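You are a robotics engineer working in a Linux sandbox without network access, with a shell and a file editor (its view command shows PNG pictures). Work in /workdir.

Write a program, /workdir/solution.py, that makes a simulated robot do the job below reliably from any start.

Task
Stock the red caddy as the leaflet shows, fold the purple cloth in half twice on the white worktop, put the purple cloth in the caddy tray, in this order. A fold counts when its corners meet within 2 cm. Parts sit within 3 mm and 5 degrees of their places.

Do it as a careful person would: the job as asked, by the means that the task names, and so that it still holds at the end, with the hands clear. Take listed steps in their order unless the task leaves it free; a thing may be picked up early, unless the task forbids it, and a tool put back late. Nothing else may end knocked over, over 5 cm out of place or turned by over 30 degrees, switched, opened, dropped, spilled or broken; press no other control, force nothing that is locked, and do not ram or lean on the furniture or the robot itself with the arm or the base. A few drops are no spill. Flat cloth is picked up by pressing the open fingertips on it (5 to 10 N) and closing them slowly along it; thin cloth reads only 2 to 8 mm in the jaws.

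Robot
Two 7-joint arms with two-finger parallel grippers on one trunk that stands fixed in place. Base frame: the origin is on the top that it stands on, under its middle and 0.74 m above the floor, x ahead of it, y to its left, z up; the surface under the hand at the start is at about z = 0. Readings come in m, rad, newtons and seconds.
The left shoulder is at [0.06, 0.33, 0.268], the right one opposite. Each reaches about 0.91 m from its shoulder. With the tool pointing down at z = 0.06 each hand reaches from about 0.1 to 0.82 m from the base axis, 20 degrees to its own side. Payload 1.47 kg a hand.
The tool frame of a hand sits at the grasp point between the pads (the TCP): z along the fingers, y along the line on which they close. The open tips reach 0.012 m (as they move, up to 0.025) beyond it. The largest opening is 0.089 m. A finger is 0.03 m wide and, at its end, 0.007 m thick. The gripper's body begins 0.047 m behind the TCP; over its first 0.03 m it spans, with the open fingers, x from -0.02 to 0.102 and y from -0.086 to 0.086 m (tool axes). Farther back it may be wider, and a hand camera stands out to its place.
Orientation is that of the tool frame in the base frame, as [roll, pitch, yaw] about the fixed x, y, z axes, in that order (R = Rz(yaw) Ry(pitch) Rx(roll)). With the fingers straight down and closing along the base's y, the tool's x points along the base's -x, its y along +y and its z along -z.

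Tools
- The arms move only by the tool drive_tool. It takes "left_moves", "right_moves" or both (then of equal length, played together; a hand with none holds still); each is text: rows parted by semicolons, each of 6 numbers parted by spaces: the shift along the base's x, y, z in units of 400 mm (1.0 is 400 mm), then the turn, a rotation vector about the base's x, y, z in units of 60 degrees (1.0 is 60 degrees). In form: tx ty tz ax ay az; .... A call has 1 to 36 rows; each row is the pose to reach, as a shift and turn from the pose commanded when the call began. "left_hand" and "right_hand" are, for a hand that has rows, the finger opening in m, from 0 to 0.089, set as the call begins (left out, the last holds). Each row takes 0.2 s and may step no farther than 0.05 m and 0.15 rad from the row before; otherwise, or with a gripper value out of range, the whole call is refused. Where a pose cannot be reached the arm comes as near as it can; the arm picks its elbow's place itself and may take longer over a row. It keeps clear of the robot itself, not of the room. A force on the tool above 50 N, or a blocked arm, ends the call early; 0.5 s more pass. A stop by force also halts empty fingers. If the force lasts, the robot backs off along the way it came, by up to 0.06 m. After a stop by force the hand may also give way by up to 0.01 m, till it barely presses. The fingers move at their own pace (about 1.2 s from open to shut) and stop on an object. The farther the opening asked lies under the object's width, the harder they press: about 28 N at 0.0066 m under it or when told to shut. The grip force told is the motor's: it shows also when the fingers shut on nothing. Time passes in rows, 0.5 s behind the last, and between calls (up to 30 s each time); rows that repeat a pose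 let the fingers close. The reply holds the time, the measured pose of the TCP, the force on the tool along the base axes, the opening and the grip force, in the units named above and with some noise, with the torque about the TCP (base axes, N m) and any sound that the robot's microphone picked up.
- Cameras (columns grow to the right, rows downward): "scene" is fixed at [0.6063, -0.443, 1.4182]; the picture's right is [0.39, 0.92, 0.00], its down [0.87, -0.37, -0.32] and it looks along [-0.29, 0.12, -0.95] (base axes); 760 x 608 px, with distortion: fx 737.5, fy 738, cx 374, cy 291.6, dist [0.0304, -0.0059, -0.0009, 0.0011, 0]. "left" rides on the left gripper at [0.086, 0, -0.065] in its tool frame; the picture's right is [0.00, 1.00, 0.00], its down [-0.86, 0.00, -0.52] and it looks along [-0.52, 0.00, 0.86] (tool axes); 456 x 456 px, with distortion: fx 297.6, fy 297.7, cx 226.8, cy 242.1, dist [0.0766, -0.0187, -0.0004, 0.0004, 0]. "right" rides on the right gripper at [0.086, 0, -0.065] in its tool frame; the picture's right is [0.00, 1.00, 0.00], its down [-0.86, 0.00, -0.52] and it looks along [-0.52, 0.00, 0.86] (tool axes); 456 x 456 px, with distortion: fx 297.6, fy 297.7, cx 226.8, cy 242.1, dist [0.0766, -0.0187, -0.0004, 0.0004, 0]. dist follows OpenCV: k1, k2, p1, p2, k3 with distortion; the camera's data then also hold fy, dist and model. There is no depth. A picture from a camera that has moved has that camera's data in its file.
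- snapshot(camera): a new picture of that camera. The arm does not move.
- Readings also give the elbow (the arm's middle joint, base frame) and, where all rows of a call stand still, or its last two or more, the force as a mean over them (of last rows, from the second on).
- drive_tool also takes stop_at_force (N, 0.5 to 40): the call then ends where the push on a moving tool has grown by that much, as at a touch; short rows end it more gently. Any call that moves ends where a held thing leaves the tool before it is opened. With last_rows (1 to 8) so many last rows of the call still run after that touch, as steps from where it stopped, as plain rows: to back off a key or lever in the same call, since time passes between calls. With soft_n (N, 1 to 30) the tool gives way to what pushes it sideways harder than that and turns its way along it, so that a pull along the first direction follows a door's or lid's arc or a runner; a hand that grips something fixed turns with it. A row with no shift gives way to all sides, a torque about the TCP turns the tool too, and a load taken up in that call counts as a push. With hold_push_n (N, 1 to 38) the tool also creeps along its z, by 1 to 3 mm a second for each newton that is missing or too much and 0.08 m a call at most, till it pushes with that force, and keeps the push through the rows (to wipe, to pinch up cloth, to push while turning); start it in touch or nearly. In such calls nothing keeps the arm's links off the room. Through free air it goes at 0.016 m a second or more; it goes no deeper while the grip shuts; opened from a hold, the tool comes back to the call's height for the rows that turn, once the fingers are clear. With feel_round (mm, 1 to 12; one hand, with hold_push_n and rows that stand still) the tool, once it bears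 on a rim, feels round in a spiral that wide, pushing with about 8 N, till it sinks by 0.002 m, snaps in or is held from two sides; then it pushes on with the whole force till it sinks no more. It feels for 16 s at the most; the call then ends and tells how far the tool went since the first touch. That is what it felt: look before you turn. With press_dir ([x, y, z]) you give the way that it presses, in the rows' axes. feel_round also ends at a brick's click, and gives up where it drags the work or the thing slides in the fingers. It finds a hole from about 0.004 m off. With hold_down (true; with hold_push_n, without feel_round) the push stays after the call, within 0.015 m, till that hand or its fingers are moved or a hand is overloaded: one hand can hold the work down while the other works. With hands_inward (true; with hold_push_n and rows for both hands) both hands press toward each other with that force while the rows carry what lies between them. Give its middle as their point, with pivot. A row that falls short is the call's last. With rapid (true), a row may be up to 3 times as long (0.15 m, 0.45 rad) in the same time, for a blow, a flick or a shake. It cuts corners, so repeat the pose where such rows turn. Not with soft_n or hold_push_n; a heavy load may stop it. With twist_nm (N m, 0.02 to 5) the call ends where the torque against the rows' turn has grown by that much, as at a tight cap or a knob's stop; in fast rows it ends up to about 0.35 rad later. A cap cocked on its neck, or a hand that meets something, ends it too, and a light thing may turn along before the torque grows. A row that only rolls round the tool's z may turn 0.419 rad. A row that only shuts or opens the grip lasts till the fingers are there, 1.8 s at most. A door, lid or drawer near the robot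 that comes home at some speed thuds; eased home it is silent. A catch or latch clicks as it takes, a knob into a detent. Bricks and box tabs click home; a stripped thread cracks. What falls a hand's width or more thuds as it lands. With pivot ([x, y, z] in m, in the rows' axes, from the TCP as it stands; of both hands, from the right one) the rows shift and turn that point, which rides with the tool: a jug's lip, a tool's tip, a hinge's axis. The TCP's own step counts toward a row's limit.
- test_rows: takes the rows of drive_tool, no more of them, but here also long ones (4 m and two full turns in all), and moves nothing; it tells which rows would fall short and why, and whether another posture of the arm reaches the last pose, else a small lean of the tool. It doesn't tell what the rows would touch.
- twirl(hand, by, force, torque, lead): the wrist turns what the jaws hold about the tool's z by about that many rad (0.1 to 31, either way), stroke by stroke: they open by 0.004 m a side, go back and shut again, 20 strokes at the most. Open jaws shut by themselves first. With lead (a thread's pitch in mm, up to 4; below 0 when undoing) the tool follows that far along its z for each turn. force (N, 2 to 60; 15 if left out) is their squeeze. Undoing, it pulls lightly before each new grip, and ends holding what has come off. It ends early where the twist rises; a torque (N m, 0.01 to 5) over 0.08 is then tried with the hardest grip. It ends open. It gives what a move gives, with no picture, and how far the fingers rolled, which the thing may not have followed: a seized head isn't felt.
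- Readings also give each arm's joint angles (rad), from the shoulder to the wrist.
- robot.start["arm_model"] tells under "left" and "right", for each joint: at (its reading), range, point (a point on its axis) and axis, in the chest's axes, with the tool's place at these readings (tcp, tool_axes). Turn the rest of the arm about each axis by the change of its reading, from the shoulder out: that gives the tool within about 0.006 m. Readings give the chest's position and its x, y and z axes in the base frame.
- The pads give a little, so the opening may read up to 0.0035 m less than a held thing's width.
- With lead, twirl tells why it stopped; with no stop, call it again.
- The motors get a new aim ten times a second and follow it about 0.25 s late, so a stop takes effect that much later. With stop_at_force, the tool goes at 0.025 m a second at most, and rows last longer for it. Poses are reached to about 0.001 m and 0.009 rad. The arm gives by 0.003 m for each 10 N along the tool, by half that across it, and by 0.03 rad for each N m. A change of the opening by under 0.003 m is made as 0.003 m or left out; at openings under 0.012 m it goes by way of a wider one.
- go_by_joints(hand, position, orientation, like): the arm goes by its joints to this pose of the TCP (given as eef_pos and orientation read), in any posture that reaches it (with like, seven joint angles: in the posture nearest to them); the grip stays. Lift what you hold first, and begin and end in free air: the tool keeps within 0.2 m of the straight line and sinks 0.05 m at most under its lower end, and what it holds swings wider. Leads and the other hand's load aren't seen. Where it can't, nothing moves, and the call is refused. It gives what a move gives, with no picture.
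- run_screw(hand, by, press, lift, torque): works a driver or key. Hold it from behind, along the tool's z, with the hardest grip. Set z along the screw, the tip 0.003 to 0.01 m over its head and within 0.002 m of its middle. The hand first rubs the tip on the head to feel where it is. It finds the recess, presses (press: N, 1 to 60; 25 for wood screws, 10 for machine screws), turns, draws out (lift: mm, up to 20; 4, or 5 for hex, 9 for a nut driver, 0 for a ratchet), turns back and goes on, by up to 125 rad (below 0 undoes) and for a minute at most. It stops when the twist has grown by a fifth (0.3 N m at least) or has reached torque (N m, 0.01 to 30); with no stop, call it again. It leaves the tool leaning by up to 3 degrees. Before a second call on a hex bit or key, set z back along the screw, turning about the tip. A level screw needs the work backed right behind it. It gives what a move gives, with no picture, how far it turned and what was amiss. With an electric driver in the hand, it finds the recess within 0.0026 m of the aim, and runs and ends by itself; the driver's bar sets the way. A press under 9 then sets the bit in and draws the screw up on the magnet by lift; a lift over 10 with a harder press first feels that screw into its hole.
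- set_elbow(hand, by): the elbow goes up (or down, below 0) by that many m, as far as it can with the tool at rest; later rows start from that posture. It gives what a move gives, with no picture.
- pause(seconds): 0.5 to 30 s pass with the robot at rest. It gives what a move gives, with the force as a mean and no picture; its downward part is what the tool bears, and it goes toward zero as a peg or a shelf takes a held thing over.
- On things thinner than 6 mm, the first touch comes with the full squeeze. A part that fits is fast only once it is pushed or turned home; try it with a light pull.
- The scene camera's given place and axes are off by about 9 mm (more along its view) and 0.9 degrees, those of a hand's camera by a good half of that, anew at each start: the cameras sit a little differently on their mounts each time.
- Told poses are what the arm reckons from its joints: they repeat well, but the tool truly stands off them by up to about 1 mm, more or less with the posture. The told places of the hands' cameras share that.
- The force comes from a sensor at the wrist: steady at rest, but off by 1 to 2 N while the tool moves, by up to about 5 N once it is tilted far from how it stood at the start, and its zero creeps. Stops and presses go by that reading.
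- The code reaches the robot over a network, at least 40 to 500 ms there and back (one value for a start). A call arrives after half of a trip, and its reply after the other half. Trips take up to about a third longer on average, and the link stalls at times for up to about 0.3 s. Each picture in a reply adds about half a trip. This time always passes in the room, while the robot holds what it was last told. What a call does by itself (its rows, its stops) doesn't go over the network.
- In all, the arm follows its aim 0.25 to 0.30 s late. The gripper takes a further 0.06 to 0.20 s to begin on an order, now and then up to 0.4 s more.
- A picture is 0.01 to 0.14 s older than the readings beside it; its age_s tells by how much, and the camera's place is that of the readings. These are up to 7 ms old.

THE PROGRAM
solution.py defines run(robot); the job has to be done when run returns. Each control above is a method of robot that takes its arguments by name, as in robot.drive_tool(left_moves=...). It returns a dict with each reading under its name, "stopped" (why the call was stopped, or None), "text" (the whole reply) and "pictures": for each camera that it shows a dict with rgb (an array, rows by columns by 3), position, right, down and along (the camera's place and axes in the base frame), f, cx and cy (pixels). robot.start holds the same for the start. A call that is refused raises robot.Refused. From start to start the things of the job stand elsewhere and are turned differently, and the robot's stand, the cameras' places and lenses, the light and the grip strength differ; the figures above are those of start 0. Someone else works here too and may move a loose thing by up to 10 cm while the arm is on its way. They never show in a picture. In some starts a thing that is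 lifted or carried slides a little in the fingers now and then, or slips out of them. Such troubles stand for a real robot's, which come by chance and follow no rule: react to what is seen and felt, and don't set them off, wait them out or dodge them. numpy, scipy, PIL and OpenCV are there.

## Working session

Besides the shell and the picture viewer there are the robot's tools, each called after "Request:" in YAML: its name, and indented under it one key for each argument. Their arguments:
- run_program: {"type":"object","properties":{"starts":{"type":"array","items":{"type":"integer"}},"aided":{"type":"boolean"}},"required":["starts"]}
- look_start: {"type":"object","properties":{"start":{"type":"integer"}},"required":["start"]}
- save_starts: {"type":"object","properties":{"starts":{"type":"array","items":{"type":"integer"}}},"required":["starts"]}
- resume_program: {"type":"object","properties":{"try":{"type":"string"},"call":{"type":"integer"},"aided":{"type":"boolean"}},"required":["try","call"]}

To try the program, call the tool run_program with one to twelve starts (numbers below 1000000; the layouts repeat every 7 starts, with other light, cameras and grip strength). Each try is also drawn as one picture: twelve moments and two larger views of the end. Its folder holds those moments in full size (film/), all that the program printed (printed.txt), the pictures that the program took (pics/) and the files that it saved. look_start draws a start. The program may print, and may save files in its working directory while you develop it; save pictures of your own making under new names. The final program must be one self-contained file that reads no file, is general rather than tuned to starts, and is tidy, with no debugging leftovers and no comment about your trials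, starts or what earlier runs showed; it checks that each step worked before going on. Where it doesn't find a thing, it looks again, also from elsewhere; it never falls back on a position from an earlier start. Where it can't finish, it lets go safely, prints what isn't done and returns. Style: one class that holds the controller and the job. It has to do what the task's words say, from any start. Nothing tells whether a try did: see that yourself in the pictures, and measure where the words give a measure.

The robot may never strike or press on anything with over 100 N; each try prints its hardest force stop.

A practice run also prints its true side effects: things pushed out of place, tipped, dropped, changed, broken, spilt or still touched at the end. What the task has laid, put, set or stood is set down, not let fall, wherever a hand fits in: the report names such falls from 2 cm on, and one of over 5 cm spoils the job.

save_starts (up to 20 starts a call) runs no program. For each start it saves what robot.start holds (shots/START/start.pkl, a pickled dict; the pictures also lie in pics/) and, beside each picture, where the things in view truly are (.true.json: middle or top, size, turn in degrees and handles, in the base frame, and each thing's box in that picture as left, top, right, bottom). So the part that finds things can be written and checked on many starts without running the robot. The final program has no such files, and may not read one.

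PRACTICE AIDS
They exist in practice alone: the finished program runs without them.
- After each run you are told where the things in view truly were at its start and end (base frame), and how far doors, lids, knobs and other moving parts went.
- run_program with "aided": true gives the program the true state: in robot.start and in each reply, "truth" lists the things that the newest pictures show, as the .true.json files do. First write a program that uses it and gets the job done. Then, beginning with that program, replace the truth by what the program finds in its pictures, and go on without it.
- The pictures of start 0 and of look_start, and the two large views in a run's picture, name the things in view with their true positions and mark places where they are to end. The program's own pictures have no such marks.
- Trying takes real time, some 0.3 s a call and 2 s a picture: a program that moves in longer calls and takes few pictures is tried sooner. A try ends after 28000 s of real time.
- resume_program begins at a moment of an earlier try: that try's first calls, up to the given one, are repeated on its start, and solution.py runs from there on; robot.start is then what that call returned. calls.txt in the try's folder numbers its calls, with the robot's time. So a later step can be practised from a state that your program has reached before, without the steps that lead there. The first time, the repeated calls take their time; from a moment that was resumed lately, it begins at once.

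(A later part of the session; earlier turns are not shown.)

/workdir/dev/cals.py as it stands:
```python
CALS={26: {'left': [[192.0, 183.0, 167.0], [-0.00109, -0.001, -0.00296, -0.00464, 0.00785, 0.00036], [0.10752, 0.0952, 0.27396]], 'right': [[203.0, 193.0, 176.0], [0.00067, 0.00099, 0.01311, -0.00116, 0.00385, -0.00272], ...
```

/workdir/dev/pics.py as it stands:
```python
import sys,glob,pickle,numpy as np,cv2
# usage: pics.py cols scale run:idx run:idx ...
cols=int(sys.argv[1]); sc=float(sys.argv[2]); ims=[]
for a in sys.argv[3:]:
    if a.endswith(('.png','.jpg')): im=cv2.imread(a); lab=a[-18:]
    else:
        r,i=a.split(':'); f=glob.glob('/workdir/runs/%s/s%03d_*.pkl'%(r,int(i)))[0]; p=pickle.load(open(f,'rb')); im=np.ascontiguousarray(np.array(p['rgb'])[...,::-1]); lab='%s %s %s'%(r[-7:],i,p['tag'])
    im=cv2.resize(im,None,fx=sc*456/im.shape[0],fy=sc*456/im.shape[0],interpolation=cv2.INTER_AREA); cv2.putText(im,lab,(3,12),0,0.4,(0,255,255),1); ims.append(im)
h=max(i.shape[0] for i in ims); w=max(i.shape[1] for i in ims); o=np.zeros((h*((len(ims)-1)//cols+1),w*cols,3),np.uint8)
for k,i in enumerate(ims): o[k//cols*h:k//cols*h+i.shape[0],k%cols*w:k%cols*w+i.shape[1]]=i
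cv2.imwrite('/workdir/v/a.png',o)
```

Request:
run_program:
  starts: [47,48,49,50,51,52]
  aided: true

```text
start 47: the program ran to its end; ended at 796 s after 380 calls; force stops 0; side effects: wiping cloth is still touched; picture: runs/043_start47/film.png
truly, at the start (base frame, m): cleaner can middle [0.207, -0.451, 0.067], turned 92.0 degrees; dye can middle [0.094, -0.624, 0.067], turned 150.0 degrees; developer can middle [0.216, -0.559, 0.067], turned 143.0 degrees; pocket lamp middle [0.243, -0.643, 0.052], turned 64.0 degrees; marking crayon middle [0.339, -0.518, 0.043], turned 58.0 degrees; purple cloth middle [0.227, -0.266, 0.019], its own corners [[0.198, -0.319, 0.001], [0.143, -0.22, 0.001], [0.334, -0.242, 0.001], [0.223, -0.389, 0.002]], 28% lying open; caddy tray top [0.254, 0.095, 0.004], turned 90.0 degrees; clipboard middle [-0.148, -0.73, 0.009], turned 94.0 degrees; red caddy middle [0.217, 0.095, 0.021], turned 90.0 degrees
truly, at the end (base frame, m): cleaner can middle [0.107, -0.003, 0.071], turned 143.0 degrees; dye can middle [0.107, 0.058, 0.071], turned -43.0 degrees; developer can middle [0.108, 0.157, 0.071], turned -84.0 degrees; pocket lamp middle [0.107, 0.108, 0.056], turned -152.0 degrees; marking crayon middle [0.108, 0.205, 0.047], turned 15.0 degrees; purple cloth middle [0.324, -0.203, 0.068], its own corners [[0.329, -0.418, 0.142], [0.236, -0.238, 0.001], [0.376, -0.102, 0.024], [0.27, -0.16, 0.031]], 20% lying open; white worktop top [0.044, -0.24, 0.0], turned 90.0 degrees; red caddy middle [0.217, 0.095, 0.021], turned 90.0 degrees

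start 48: the program ran to its end; ended at 1416 s after 774 calls; force stops 0; side effects: wiping cloth on the floor; picture: runs/043_start48/film.png
truly, at the start (base frame, m): cleaner can middle [0.228, -0.463, 0.067], turned 131.0 degrees; dye can middle [0.075, -0.676, 0.067], turned 136.0 degrees; developer can middle [0.033, -0.518, 0.067], turned 167.0 degrees; pocket lamp middle [0.115, -0.518, 0.052], turned 96.0 degrees; marking crayon middle [0.355, -0.521, 0.043], turned 116.0 degrees; purple cloth middle [0.227, -0.266, 0.019], its own corners [[0.198, -0.319, 0.001], [0.143, -0.22, 0.001], [0.334, -0.243, 0.001], [0.223, -0.389, 0.002]], 28% lying open; white worktop top [0.044, -0.24, 0.0], turned 90.0 degrees; red caddy middle [0.217, 0.095, 0.021], turned 90.0 degrees; clipboard middle [-0.148, -0.73, 0.009], turned 94.0 degrees
truly, at the end (base frame, m): cleaner can middle [0.107, -0.003, 0.071], turned -173.0 degrees; dye can middle [0.108, 0.057, 0.071], turned -52.0 degrees; developer can middle [0.109, 0.156, 0.071], turned -35.0 degrees; pocket lamp middle [0.107, 0.108, 0.056], turned -106.0 degrees; marking crayon middle [0.108, 0.204, 0.047], turned 68.0 degrees; purple cloth middle [0.386, -0.146, -0.726], its own corners [[0.404, -0.235, -0.739], [0.378, -0.271, -0.739], [0.423, -0.079, -0.717], [0.334, 0.021, -0.739]], 30% lying open; white worktop top [0.044, -0.24, 0.0], turned 90.0 degrees; caddy tray top [0.255, 0.095, 0.004], turned 90.0 degrees

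start 49: the program ran to its end; ended at 869 s after 386 calls; force stops 0; side effects: wiping cloth is still touched; picture: runs/043_start49/film.png
truly, at the start (base frame, m): cleaner can middle [0.195, -0.527, 0.067], turned 83.0 degrees; dye can middle [0.066, -0.681, 0.067], turned 103.0 degrees; developer can middle [0.158, -0.412, 0.067], turned 142.0 degrees; pocket lamp middle [0.324, -0.622, 0.052], turned 75.0 degrees; marking crayon middle [0.267, -0.491, 0.043], turned 96.0 degrees; purple cloth middle [0.227, -0.266, 0.019], its own corners [[0.198, -0.319, 0.001], [0.143, -0.22, 0.001], [0.334, -0.243, 0.001], [0.223, -0.389, 0.002]], 28% lying open; white worktop top [0.044, -0.24, 0.0], turned 90.0 degrees; caddy tray top [0.255, 0.095, 0.004], turned 90.0 degrees; clipboard middle [-0.148, -0.73, 0.009], turned 94.0 degrees; red caddy middle [0.217, 0.095, 0.021], turned 90.0 degrees
truly, at the end (base frame, m): cleaner can middle [0.107, -0.003, 0.071], turned 156.0 degrees; dye can middle [0.108, 0.057, 0.071], turned -83.0 degrees; purple cloth middle [0.347, -0.197, 0.012], its own corners [[0.324, -0.114, 0.048], [0.198, -0.286, 0.013], [0.355, -0.348, 0.003], [0.39, -0.055, 0.01]], 45% lying open; white worktop top [0.044, -0.24, 0.0], turned 90.0 degrees; caddy tray top [0.255, 0.095, 0.004], turned 90.0 degrees; red caddy middle [0.217, 0.095, 0.021], turned 90.0 degrees

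start 50: the program ran to its end; ended at 929 s after 461 calls; force stops 0; side effects: none; picture: runs/043_start50/film.png
truly, at the start (base frame, m): cleaner can middle [0.162, -0.429, 0.067], turned 122.0 degrees; dye can middle [0.072, -0.643, 0.067], turned 143.0 degrees; developer can middle [-0.009, -0.491, 0.067], turned 146.0 degrees; pocket lamp middle [0.207, -0.605, 0.052], turned 119.0 degrees; marking crayon middle [0.259, -0.405, 0.043], turned 79.0 degrees; purple cloth middle [0.227, -0.266, 0.019], its own corners [[0.198, -0.319, 0.001], [0.143, -0.22, 0.001], [0.334, -0.242, 0.001], [0.223, -0.389, 0.002]], 28% lying open; white worktop top [0.044, -0.24, 0.0], turned 90.0 degrees; caddy tray top [0.254, 0.095, 0.004], turned 90.0 degrees; red caddy middle [0.217, 0.095, 0.021], turned 90.0 degrees; clipboard middle [-0.148, -0.73, 0.009], turned 94.0 degrees
truly, at the end (base frame, m): cleaner can middle [0.107, -0.003, 0.071], turned 178.0 degrees; dye can middle [0.109, 0.057, 0.071], turned -45.0 degrees; developer can middle [0.108, 0.157, 0.071], turned -71.0 degrees; pocket lamp middle [0.108, 0.108, 0.056], turned -95.0 degrees; marking crayon middle [0.107, 0.204, 0.047], turned 24.0 degrees; purple cloth middle [0.374, -0.215, -0.01], its own corners [[0.412, -0.305, -0.045], [0.366, -0.365, 0.007], [0.226, -0.154, 0.001], [0.476, -0.074, -0.028]], 53% lying open; white worktop top [0.044, -0.24, 0.0], turned 90.0 degrees; caddy tray top [0.254, 0.095, 0.004], turned 90.0 degrees; red caddy middle [0.217, 0.095, 0.021], turned 90.0 degrees

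start 51: the program ran to its end; ended at 811 s after 403 calls; force stops 0; side effects: wiping cloth is still touched; picture: runs/043_start51/film.png
truly, at the start (base frame, m): cleaner can middle [0.177, -0.435, 0.067], turned 121.0 degrees; dye can middle [0.082, -0.662, 0.067], turned 121.0 degrees; developer can middle [0.086, -0.477, 0.067], turned 155.0 degrees; pocket lamp middle [0.163, -0.543, 0.052], turned 89.0 degrees; marking crayon middle [0.228, -0.609, 0.043], turned 125.0 degrees; purple cloth middle [0.227, -0.266, 0.019], its own corners [[0.198, -0.319, 0.001], [0.143, -0.22, 0.001], [0.334, -0.242, 0.001], [0.223, -0.389, 0.002]], 28% lying open; white worktop top [0.044, -0.24, 0.0], turned 90.0 degrees; caddy tray top [0.254, 0.095, 0.004], turned 90.0 degrees; clipboard middle [-0.148, -0.73, 0.009], turned 94.0 degrees; red caddy middle [0.217, 0.095, 0.021], turned 90.0 degrees
truly, at the end (base frame, m): cleaner can middle [0.108, -0.003, 0.071], turned 160.0 degrees; dye can middle [0.107, 0.057, 0.071], turned -69.0 degrees; developer can middle [0.108, 0.157, 0.071], turned -64.0 degrees; pocket lamp middle [0.108, 0.108, 0.056], turned -123.0 degrees; marking crayon middle [0.108, 0.204, 0.047], turned 108.0 degrees; purple cloth middle [0.389, -0.224, 0.022], its own corners [[0.384, -0.108, 0.034], [0.405, -0.236, 0.005], [0.334, -0.28, 0.005], [0.371, -0.262, 0.014]], 20% lying open; white worktop top [0.044, -0.24, 0.0], turned 90.0 degrees; caddy tray top [0.255, 0.095, 0.004], turned 90.0 degrees; red caddy middle [0.217, 0.095, 0.021], turned 90.0 degrees

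start 52: the program ran to its end; ended at 844 s after 413 calls; force stops 0; side effects: none; picture: runs/043_start52/film.png
truly, at the start (base frame, m): cleaner can middle [0.204, -0.557, 0.067], turned 148.0 degrees; dye can middle [0.107, -0.674, 0.067], turned 88.0 degrees; developer can middle [0.173, -0.39, 0.067], turned 120.0 degrees; pocket lamp middle [0.205, -0.682, 0.052], turned 96.0 degrees; marking crayon middle [0.367, -0.449, 0.043], turned 64.0 degrees; purple cloth middle [0.227, -0.266, 0.019], its own corners [[0.198, -0.319, 0.001], [0.143, -0.22, 0.001], [0.334, -0.243, 0.001], [0.223, -0.389, 0.002]], 28% lying open; white worktop top [0.044, -0.24, 0.0], turned 90.0 degrees; caddy tray top [0.255, 0.095, 0.004], turned 90.0 degrees; red caddy middle [0.217, 0.095, 0.021], turned 90.0 degrees; clipboard middle [-0.148, -0.73, 0.009], turned 94.0 degrees
truly, at the end (base frame, m): cleaner can middle [0.107, -0.003, 0.071], turned -137.0 degrees; dye can middle [0.108, 0.057, 0.071], turned -106.0 degrees; developer can middle [0.107, 0.157, 0.071], turned -151.0 degrees; pocket lamp middle [0.108, 0.108, 0.056], turned -113.0 degrees; marking crayon middle [0.107, 0.204, 0.047], turned 5.0 degrees; purple cloth middle [0.371, -0.216, 0.01], its own corners [[0.277, -0.164, 0.001], [0.395, -0.11, 0.027], [0.34, -0.335, 0.002], [0.413, -0.379, 0.013]], 41% lying open; caddy tray top [0.255, 0.095, 0.004], turned 90.0 degrees
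```

```bash
cd /workdir; cat > dev/cg.sh <<'E'
#!/bin/bash
for d in "$@"; do echo "== $d"; grep -v -e "take_tip .* -> " -e "-> None" -e "^     quad" $d/log.txt | sed -e 's/STOCKED \(.*\) {.left.*/STOCKED \1/' -e 's/F \[.*q \[[^]]*\]//' -e 's/\(w [0-9.]*\) \[.*/\1/' | cut -c1-${W:-130} | head -${N:-40}; done
E
chmod +x dev/cg.sh; N=34 dev/cg.sh runs/043_*
```

```text
== runs/043_start47
STOCKED 237.9 real 239.79482293128967
[247 s29] view [[198, -319, 1], [143, -220, 1], [334, -242, 1], [223, -389, 2]] open 0.28 top 0.061
     01:113 02:156 03:74 12:192 13:187 23:184
     tip left [ 0.333 -0.24 ] @-54 [32 21 30] corner 2 at 2 mm
     pinch left [ 0.3436 -0.2384  0.    ] yaw -14 0.03 w 0.002
[279 s31] view [[195, -317, 1], [144, -236, 1], [335, -122, 47], [333, -393, 2]] open 0.41 top 0.06
     01:96 02:244 03:158 12:227 13:246 23:275
     tip right [ 0.331 -0.392] @-67 [30 27 26] corner 3 at 2 mm
     pinch right [ 0.3225 -0.3744  0.    ] yaw -62 0.04 w 0.0024
[300 s32] stretch  -> 0.3169
[310 s32] lay_out  -> False
[316 s33] view [[183, -392, 1], [335, -377, 1], [113, -395, 8], [405, -406, 14]] open 0.27 top 0.044
     01:153 02:70 03:223 12:223 13:77 23:292
     tip right [ 0.323 -0.349] @71 [44 42 41] corner 1 at 30 mm
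     pinch right [ 0.3138 -0.363   0.    ] yaw 72 0.04 w 0.0095
[346 s34] stretch  -> 0.4298
[355 s34] lay_out  -> False
[372 s36] view [[263, -468, 7], [150, -468, 1], [229, -435, 5], [312, -513, 37]] open 0.3 top 0.041
     01:113 02:47 03:73 12:86 13:172 23:118
     tip right [ 0.395 -0.527] @-56 [38 33 32] corner 3 at 84 mm
     pinch right [ 0.3841 -0.5067  0.    ] yaw -42 0.04 w 0.0071
     pinch left [ 0.3274 -0.1095  0.    ] yaw 305 0.04 w 0.0041
[439 s39] view [[383, -235, 1], [419, -310, -6], [359, -274, 1], [416, -154, 72]] open 0.26 top 0.075
     01:83 02:46 03:113 12:70 13:174 23:151
     tip right [ 0.328 -0.283] @-115 [48 47 46] corner 2 at 32 mm
  REFUSED go_by_joints it found no way there; nothing moved
[440] take_tip TROUBLE the right hand can't get over the cloth
[440] spread TROUBLE the right hand can't get over the cloth
Trying again: the right hand can't get over the cloth
[470 s40] view [[344, -236, 10], [363, -193, 1], [322, -231, 9], [366, -391, 1]] open 0.2 top 0.055
     01:48 02:23 03:157 12:56 13:198 23:166
     tip right [ 0.363 -0.39 ] @-28 [38 30 21] corner 3 at 3 mm
     pinch right [ 0.3479 -0.3792  0.    ] yaw -36 0.04 w 0.0027
     pinch left [ 0.3205 -0.121   0.    ] yaw 89 0.04 w 0.0027
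== runs/043_start48
STOCKED 281.5 real 278.6814851760864
[291 s29] view [[198, -319, 1], [143, -220, 1], [334, -243, 1], [223, -389, 2]] open 0.28 top 0.061
     01:113 02:156 03:74 12:192 13:187 23:183
     tip left [ 0.334 -0.241] @-56 [33 21 29] corner 2 at 2 mm
     pinch left [ 0.3434 -0.2369  0.    ] yaw -11 0.03 w 0.002
[321 s31] view [[196, -318, 1], [148, -245, 1], [334, -122, 48], [336, -391, 2]] open 0.42 top 0.058
     01:87 02:244 03:158 12:228 13:238 23:273
     tip right [ 0.335 -0.391] @-65 [30 27 26] corner 3 at 1 mm
     pinch right [ 0.3267 -0.3743  0.    ] yaw -62 0.04 w 0.0029
[349 s32] stretch  -> 0.2830
[361 s34] lay_out  -> True
[374 s35] view [[188, -401, 1], [178, -90, 1], [413, -79, -73], [421, -383, -87]] open 0.76 top 0.007
     01:311 02:400 03:250 12:247 13:391 23:304
     pinch right [ 0.345  -0.3769  0.    ] yaw -88 0.04 w 0.0023
     pinch left [ 0.3348 -0.0948  0.    ] yaw 92 0.04 w 0.0023
[469 s36] view [[392, -393, 2], [395, -80, 4], [398, -78, 6], [394, -390, 2]] open 0.51 top 0.01
     01:313 02:315 03:4 12:4 13:310 23:312
     pinch right [ 0.254  -0.2361  0.    ] yaw 179 0.04 w 0.0088
     pinch left [ 0.3851 -0.2389  0.    ] yaw -1 0.04 w 0.0104
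[527 s37] view [[274, -277, 2], [255, -186, 2], [381, -172, 12], [379, -223, 5]] open 0.3 top 0.033
     01:93 02:150 03:118 12:127 13:129 23:52
     tip left [ 0.383 -0.077] @47 [32 28 26] corner 2 at 95 mm
     pinch left [ 0.3683 -0.0926  0.    ] yaw 43 0.04 w 0.004
[556 s39] view [[273, -275, 2], [258, -184, 2], [382, -166, 15], [387, -193, 9]] open 0.25 top 0.065
     01:92 02:155 03:141 12:126 13:130 23:28
     tip right [ 0.273 -0.275] @-80 [30 27 26] corner 0 at 0 mm
     pinch right [ 0.2694 -0.2555  0.    ] yaw -77 0.04 w 0.0023
[586 s40] stretch  -> 0.3328
[596 s40] lay_out  -> False
Trying again: the cloth was not found
Trying again: the cloth was not found
Trying again: the cloth was not found
Trying again: the cloth was not found
Trying again: the cloth was not found
== runs/043_start49
STOCKED 260.3 real 248.36927700042725
[270 s29] view [[198, -319, 1], [143, -220, 1], [334, -243, 1], [223, -389, 2]] open 0.28 top 0.061
     01:113 02:156 03:74 12:192 13:187 23:183
     tip left [ 0.333 -0.242] @-55 [33 22 30] corner 2 at 1 mm
     pinch left [ 0.3433 -0.2375  0.    ] yaw -14 0.03 w 0.002
[305 s31] view [[194, -316, 1], [143, -235, 1], [334, -122, 47], [334, -394, 2]] open 0.42 top 0.062
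     01:96 02:244 03:160 12:227 13:249 23:276
     tip right [ 0.331 -0.393] @-69 [35 29 27] corner 3 at 3 mm
     pinch right [ 0.3236 -0.3754  0.    ] yaw -62 0.04 w 0.002
[329 s32] stretch  -> 0.3078
[332] lay_out TROUBLE the cloth slipped out of a hand
[332] spread TROUBLE the cloth slipped out of a hand
Trying again: the cloth slipped out of a hand
[368 s33] view [[283, -344, 2], [416, -489, -1], [286, -314, 1], [323, -96, 4]] open 0.53 top 0.034
     01:197 02:30 03:251 12:218 13:404 23:221
     tip left [ 0.321 -0.097] @98 [36 27 20] corner 3 at 2 mm
     pinch left [ 0.325  -0.1169  0.    ] yaw 96 0.04 w 0.0024
[398 s35] view [[284, -314, 1], [401, -478, 1], [288, -296, 1], [370, -114, 61]] open 0.49 top 0.064
     01:201 02:18 03:226 12:214 13:370 23:208
     tip right [ 0.276 -0.405] @-132 [46 49 49] corner 0 at 91 mm
     pinch right [ 0.2916 -0.3933  0.    ] yaw -133 0.04 w 0.0024
[424 s36] stretch  -> 0.3350
[434 s36] lay_out  -> False
[442 s37] view [[234, -204, 2], [359, -443, 8], [342, -347, 2], [384, -62, 38]] open 0.42 top 0.042
     01:270 02:179 03:210 12:98 13:383 23:290
     tip right [ 0.234 -0.206] @163 [28 26 25] corner 0 at 2 mm
     pinch right [ 0.2527 -0.2121  0.    ] yaw 339 0.04 w 0.0027
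[474 s38] stretch  -> 0.2253
[484 s38] lay_out  -> False
[501 s39] view [[348, -273, 6], [182, -313, 1], [301, -151, 1], [369, -78, 2]] open 0.46 top 0.039
     01:171 02:131 03:196 12:201 13:300 23:100
     tip left [ 0.37  -0.078] @133 [40 31 22] corner 3 at 1 mm
     pinch left [ 0.3843 -0.0919  0.    ] yaw 320 0.04 w 0.0027
[535 s41] view [[347, -269, 3], [183, -311, 1], [301, -151, 1], [330, -120, 63]] open 0.43 top 0.069
== runs/043_start50
STOCKED 246.8 real 271.7988727092743
[254 s29] view [[198, -319, 1], [143, -220, 1], [334, -242, 1], [223, -389, 2]] open 0.28 top 0.061
     01:113 02:156 03:74 12:192 13:187 23:184
     tip left [ 0.333 -0.241] @-56 [33 22 30] corner 2 at 1 mm
     pinch left [ 0.3434 -0.2372  0.    ] yaw -14 0.03 w 0.0016
[281 s31] view [[197, -318, 1], [146, -234, 1], [335, -121, 47], [324, -400, 2]] open 0.4 top 0.059
     01:98 02:245 03:151 12:225 13:243 23:283
     tip right [ 0.324 -0.399] @-69 [34 27 26] corner 3 at 1 mm
     pinch right [ 0.3165 -0.3811  0.    ] yaw -71 0.04 w 0.0023
[304 s32] stretch  -> 0.3064
[315 s34] lay_out  -> True
[327 s35] view [[193, -426, 1], [181, -118, 1], [419, -92, -75], [411, -404, -88]] open 0.75 top 0.008
     01:308 02:410 03:236 12:251 13:378 23:312
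     pinch right [ 0.3493 -0.4012  0.    ] yaw -87 0.04 w 0.0023
     pinch left [ 0.3359 -0.1167  0.    ] yaw 93 0.04 w 0.0023
[415 s36] view [[391, -395, 1], [398, -84, 5], [401, -77, 6], [391, -389, 3]] open 0.51 top 0.011
     01:311 02:318 03:6 12:8 13:305 23:312
     pinch right [ 0.2526 -0.2368  0.    ] yaw 178 0.04 w 0.0043
     pinch left [ 0.3846 -0.2404  0.    ] yaw -2 0.04 w 0.0101
[471 s37] view [[324, -264, 1], [316, -215, 7], [368, -204, 12], [373, -215, 18]] open 0.27 top 0.038
     01:50 02:75 03:71 12:53 13:58 23:13
     tip left [ 0.378 -0.074] @42 [32 28 27] corner 2 at 130 mm
     pinch left [ 0.3642 -0.0865  0.    ] yaw 42 0.04 w 0.0029
[498 s39] view [[322, -268, 1], [317, -216, 7], [370, -205, 18], [376, -181, 3]] open 0.24 top 0.061
     01:53 02:81 03:102 12:55 13:69 23:29
     tip right [ 0.203 -0.21 ] @-153 [38 35 32] corner 1 at 114 mm
     pinch right [ 0.2212 -0.1998  0.    ] yaw 24 0.04 w 0.0032
[529 s40] stretch  -> 0.1668
[538 s40] lay_out  -> False
[545 s41] view [[314, -209, 2], [213, -221, 4], [354, -66, 2], [363, -175, 4]] open 0.51 top 0.043
     01:102 02:148 03:60 12:210 13:157 23:109
     tip right [ 0.188 -0.142] @162 [31 25 31] corner 1 at 83 mm
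     pinch right [ 0.2127 -0.1517  0.    ] yaw 349 0.04 w 0.0029
[578 s42] stretch  -> 0.2302
== runs/043_start51
STOCKED 236.8 real 241.70329093933105
[246 s30] view [[198, -319, 1], [143, -220, 1], [334, -242, 1], [223, -389, 2]] open 0.28 top 0.061
     01:113 02:156 03:74 12:192 13:187 23:184
     tip left [ 0.335 -0.24 ] @-56 [32 21 28] corner 2 at 2 mm
     pinch left [ 0.3446 -0.2375  0.    ] yaw -14 0.03 w 0.0015
[273 s32] view [[193, -316, 1], [143, -233, 1], [335, -122, 48], [333, -392, 2]] open 0.41 top 0.059
     01:97 02:245 03:159 12:227 13:248 23:274
     tip right [ 0.333 -0.39 ] @-61 [32 27 26] corner 3 at 2 mm
     pinch right [ 0.3244 -0.374   0.    ] yaw -64 0.04 w 0.0019
[294 s33] stretch  -> 0.2946
[304 s35] lay_out  -> True
[314 s36] view [[187, -414, 1], [179, -105, 1], [414, -93, -73], [423, -398, -84]] open 0.76 top 0.01
     01:309 02:400 03:251 12:247 13:391 23:305
     pinch right [ 0.3438 -0.389   0.    ] yaw -88 0.04 w 0.0025
     pinch left [ 0.3341 -0.1077  0.    ] yaw 92 0.04 w 0.0025
[397 s37] view [[389, -396, 1], [391, -81, 5], [393, -77, 7], [394, -391, 2]] open 0.5 top 0.011
     01:315 02:319 03:7 12:5 13:310 23:314
     pinch right [ 0.2506 -0.2365  0.    ] yaw 179 0.04 w 0.0037
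     pinch left [ 0.3834 -0.2394  0.    ] yaw -1 0.04 w 0.0099
[444 s38] view [[317, -243, 4], [316, -204, 1], [385, -212, 7], [374, -222, 1]] open 0.27 top 0.034
     01:39 02:75 03:61 12:70 13:61 23:16
     tip left [ 0.314 -0.242] @-55 [33 28 30] corner 0 at 3 mm
     pinch left [ 0.3029 -0.2269  0.    ] yaw -41 0.04 w 0.0043
[467 s40] view [[371, -115, 50], [307, -207, 1], [376, -226, 8], [371, -161, 35]] open 0.27 top 0.065
     01:122 02:119 03:48 12:72 13:86 23:71
     tip right [ 0.206 -0.216] @-144 [43 41 36] corner 1 at 101 mm
     pinch right [ 0.223  -0.2062  0.    ] yaw 26 0.04 w 0.0043
[499 s41] stretch  -> 0.2367
[508 s41] lay_out  -> False
[515 s42] view [[385, -61, 29], [353, -324, 2], [280, -310, 3], [346, -60, 1]] open 0.33 top 0.049
     01:266 02:271 03:48 12:74 13:264 23:259
     tip right [ 0.281 -0.307] @-164 [39 32 29] corner 2 at 3 mm
     pinch right [ 0.2995 -0.3034  0.    ] yaw -158 0.04 w 0.0025
[539 s43] stretch  -> 0.3209
== runs/043_start52
STOCKED 239.1 real 245.46249127388
[246 s29] view [[198, -319, 1], [143, -220, 1], [334, -243, 1], [223, -389, 2]] open 0.28 top 0.061
     01:113 02:156 03:74 12:192 13:187 23:183
     tip left [ 0.334 -0.241] @-55 [33 22 29] corner 2 at 2 mm
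     pinch left [ 0.3433 -0.237   0.    ] yaw -9 0.03 w 0.0021
[277 s31] view [[193, -316, 1], [143, -234, 1], [333, -122, 47], [335, -392, 2]] open 0.41 top 0.059
     01:96 02:244 03:161 12:225 13:249 23:274
     tip right [ 0.334 -0.391] @-64 [34 28 26] corner 3 at 1 mm
     pinch right [ 0.3249 -0.3742  0.    ] yaw -63 0.04 w 0.0021
[299 s32] stretch  -> 0.2857
[309 s34] lay_out  -> True
[320 s35] view [[188, -402, 1], [179, -94, 1], [406, -84, -71], [419, -385, -86]] open 0.76 top 0.01
     01:308 02:392 03:247 12:238 13:387 23:302
     pinch right [ 0.3445 -0.3783  0.    ] yaw -88 0.04 w 0.0025
     pinch left [ 0.3333 -0.0957  0.    ] yaw 92 0.04 w 0.0025
[407 s36] view [[393, -392, 1], [398, -81, 4], [399, -79, 6], [395, -389, 2]] open 0.5 top 0.01
     01:311 02:313 03:4 12:3 13:308 23:310
     pinch right [ 0.2533 -0.236   0.    ] yaw 179 0.04 w 0.0084
     pinch left [ 0.3848 -0.2393  0.    ] yaw -1 0.04 w 0.0104
[457 s37] view [[265, -285, 2], [273, -193, 1], [373, -230, 3], [380, -221, 1]] open 0.32 top 0.026
     01:92 02:121 03:132 12:107 13:111 23:12
     tip left [ 0.385 -0.074] @44 [34 28 26] corner 3 at 147 mm
     pinch left [ 0.3712 -0.0875  0.    ] yaw 42 0.04 w 0.0032
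[486 s39] view [[265, -281, 1], [277, -191, 1], [379, -219, 6], [387, -190, 6]] open 0.28 top 0.063
     01:91 02:130 03:152 12:106 13:110 23:30
     tip right [ 0.265 -0.279] @-82 [36 30 28] corner 0 at 2 mm
  REFUSED go_by_joints it found no way there; nothing moved
[488] take_tip TROUBLE the right hand can't get over the cloth
[488] spread TROUBLE the right hand can't get over the cloth
Trying again: the right hand can't get over the cloth
[519 s40] view [[295, -206, 3], [263, -154, 5], [354, -325, 8], [304, -257, 16]] open 0.32 top 0.057
     01:61 02:133 03:53 12:194 13:111 23:85
     tip left [ 0.351 -0.326] @-58 [30 29 30] corner 2 at 3 mm
     pinch left [ 0.3438 -0.301   0.    ] yaw -72 0.04 w 0.0032
```

```bash
cd /workdir; awk '$2>404 && $2<460' runs/043_start52/calls.txt | cut -c1-40 | tr '\n' ';'; grep -h STOCKED runs/043_*/log.txt | sed 's/.*{/{/' > /tmp/c.txt; python3 - <<'E'
s=open('/workdir/dev/cals.py').read()
for n,l in zip(range(47,53),open('/tmp/c.txt')): s+='\nCALS[%d]=%s'%(n,l)
open('/workdir/dev/cals.py','w').write(s)
E
python3 dev/pics.py 4 0.8 043_start52:{35,36,37} 043_start51:{37,38} 043_start50:37 043_start48:37 029_start27:2; grep "pinch" runs/043_start52/log.txt | sed -n 5,6p; grep pinch runs/030_start27/log.txt
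```

```text
201 404.8 s drive_tool;202 406.7 s go_by_joints;203 406.9 s snapshot;204 407.9 s drive_tool;205 412.2 s go_by_joints;206 414.9 s drive_tool;207 416.4 s drive_tool;208 417.7 s drive_tool;209 420.6 s drive_tool;210 421.4 s drive_tool;211 424.4 s go_by_joints;212 427.1 s drive_tool;213 428.6 s drive_tool;214 429.9 s drive_tool;215 432.9 s drive_tool;216 436.0 s drive_tool;217 438.1 s drive_tool;218 444.7 s drive_tool;219 446.2 s drive_tool;220 447.7 s drive_tool;221 448.9 s drive_tool;222 451.7 s go_by_joints;223 453.2 s drive_tool;224 457.1 s go_by_joints;225 457.3 s snapshot;226 458.4 s drive_tool;     pinch right [ 0.2533 -0.236   0.    ] yaw 179 0.04 w 0.0084 [ 0.2552 -0.235   0.0267]
     pinch left [ 0.3848 -0.2393  0.    ] yaw -1 0.04 w 0.0104 [ 0.386  -0.2407  0.0282]
pinch left 0.0048 [ 0.0009 -0.0015  0.0274]
pinch right 0.0036 [0.0012 0.0006 0.0264]
[338 s3] pinched [[385, -386, 2], [383, -105, 9], [386, -98, 13], [386, -384, 4]] open 0.46 top 0.019
```

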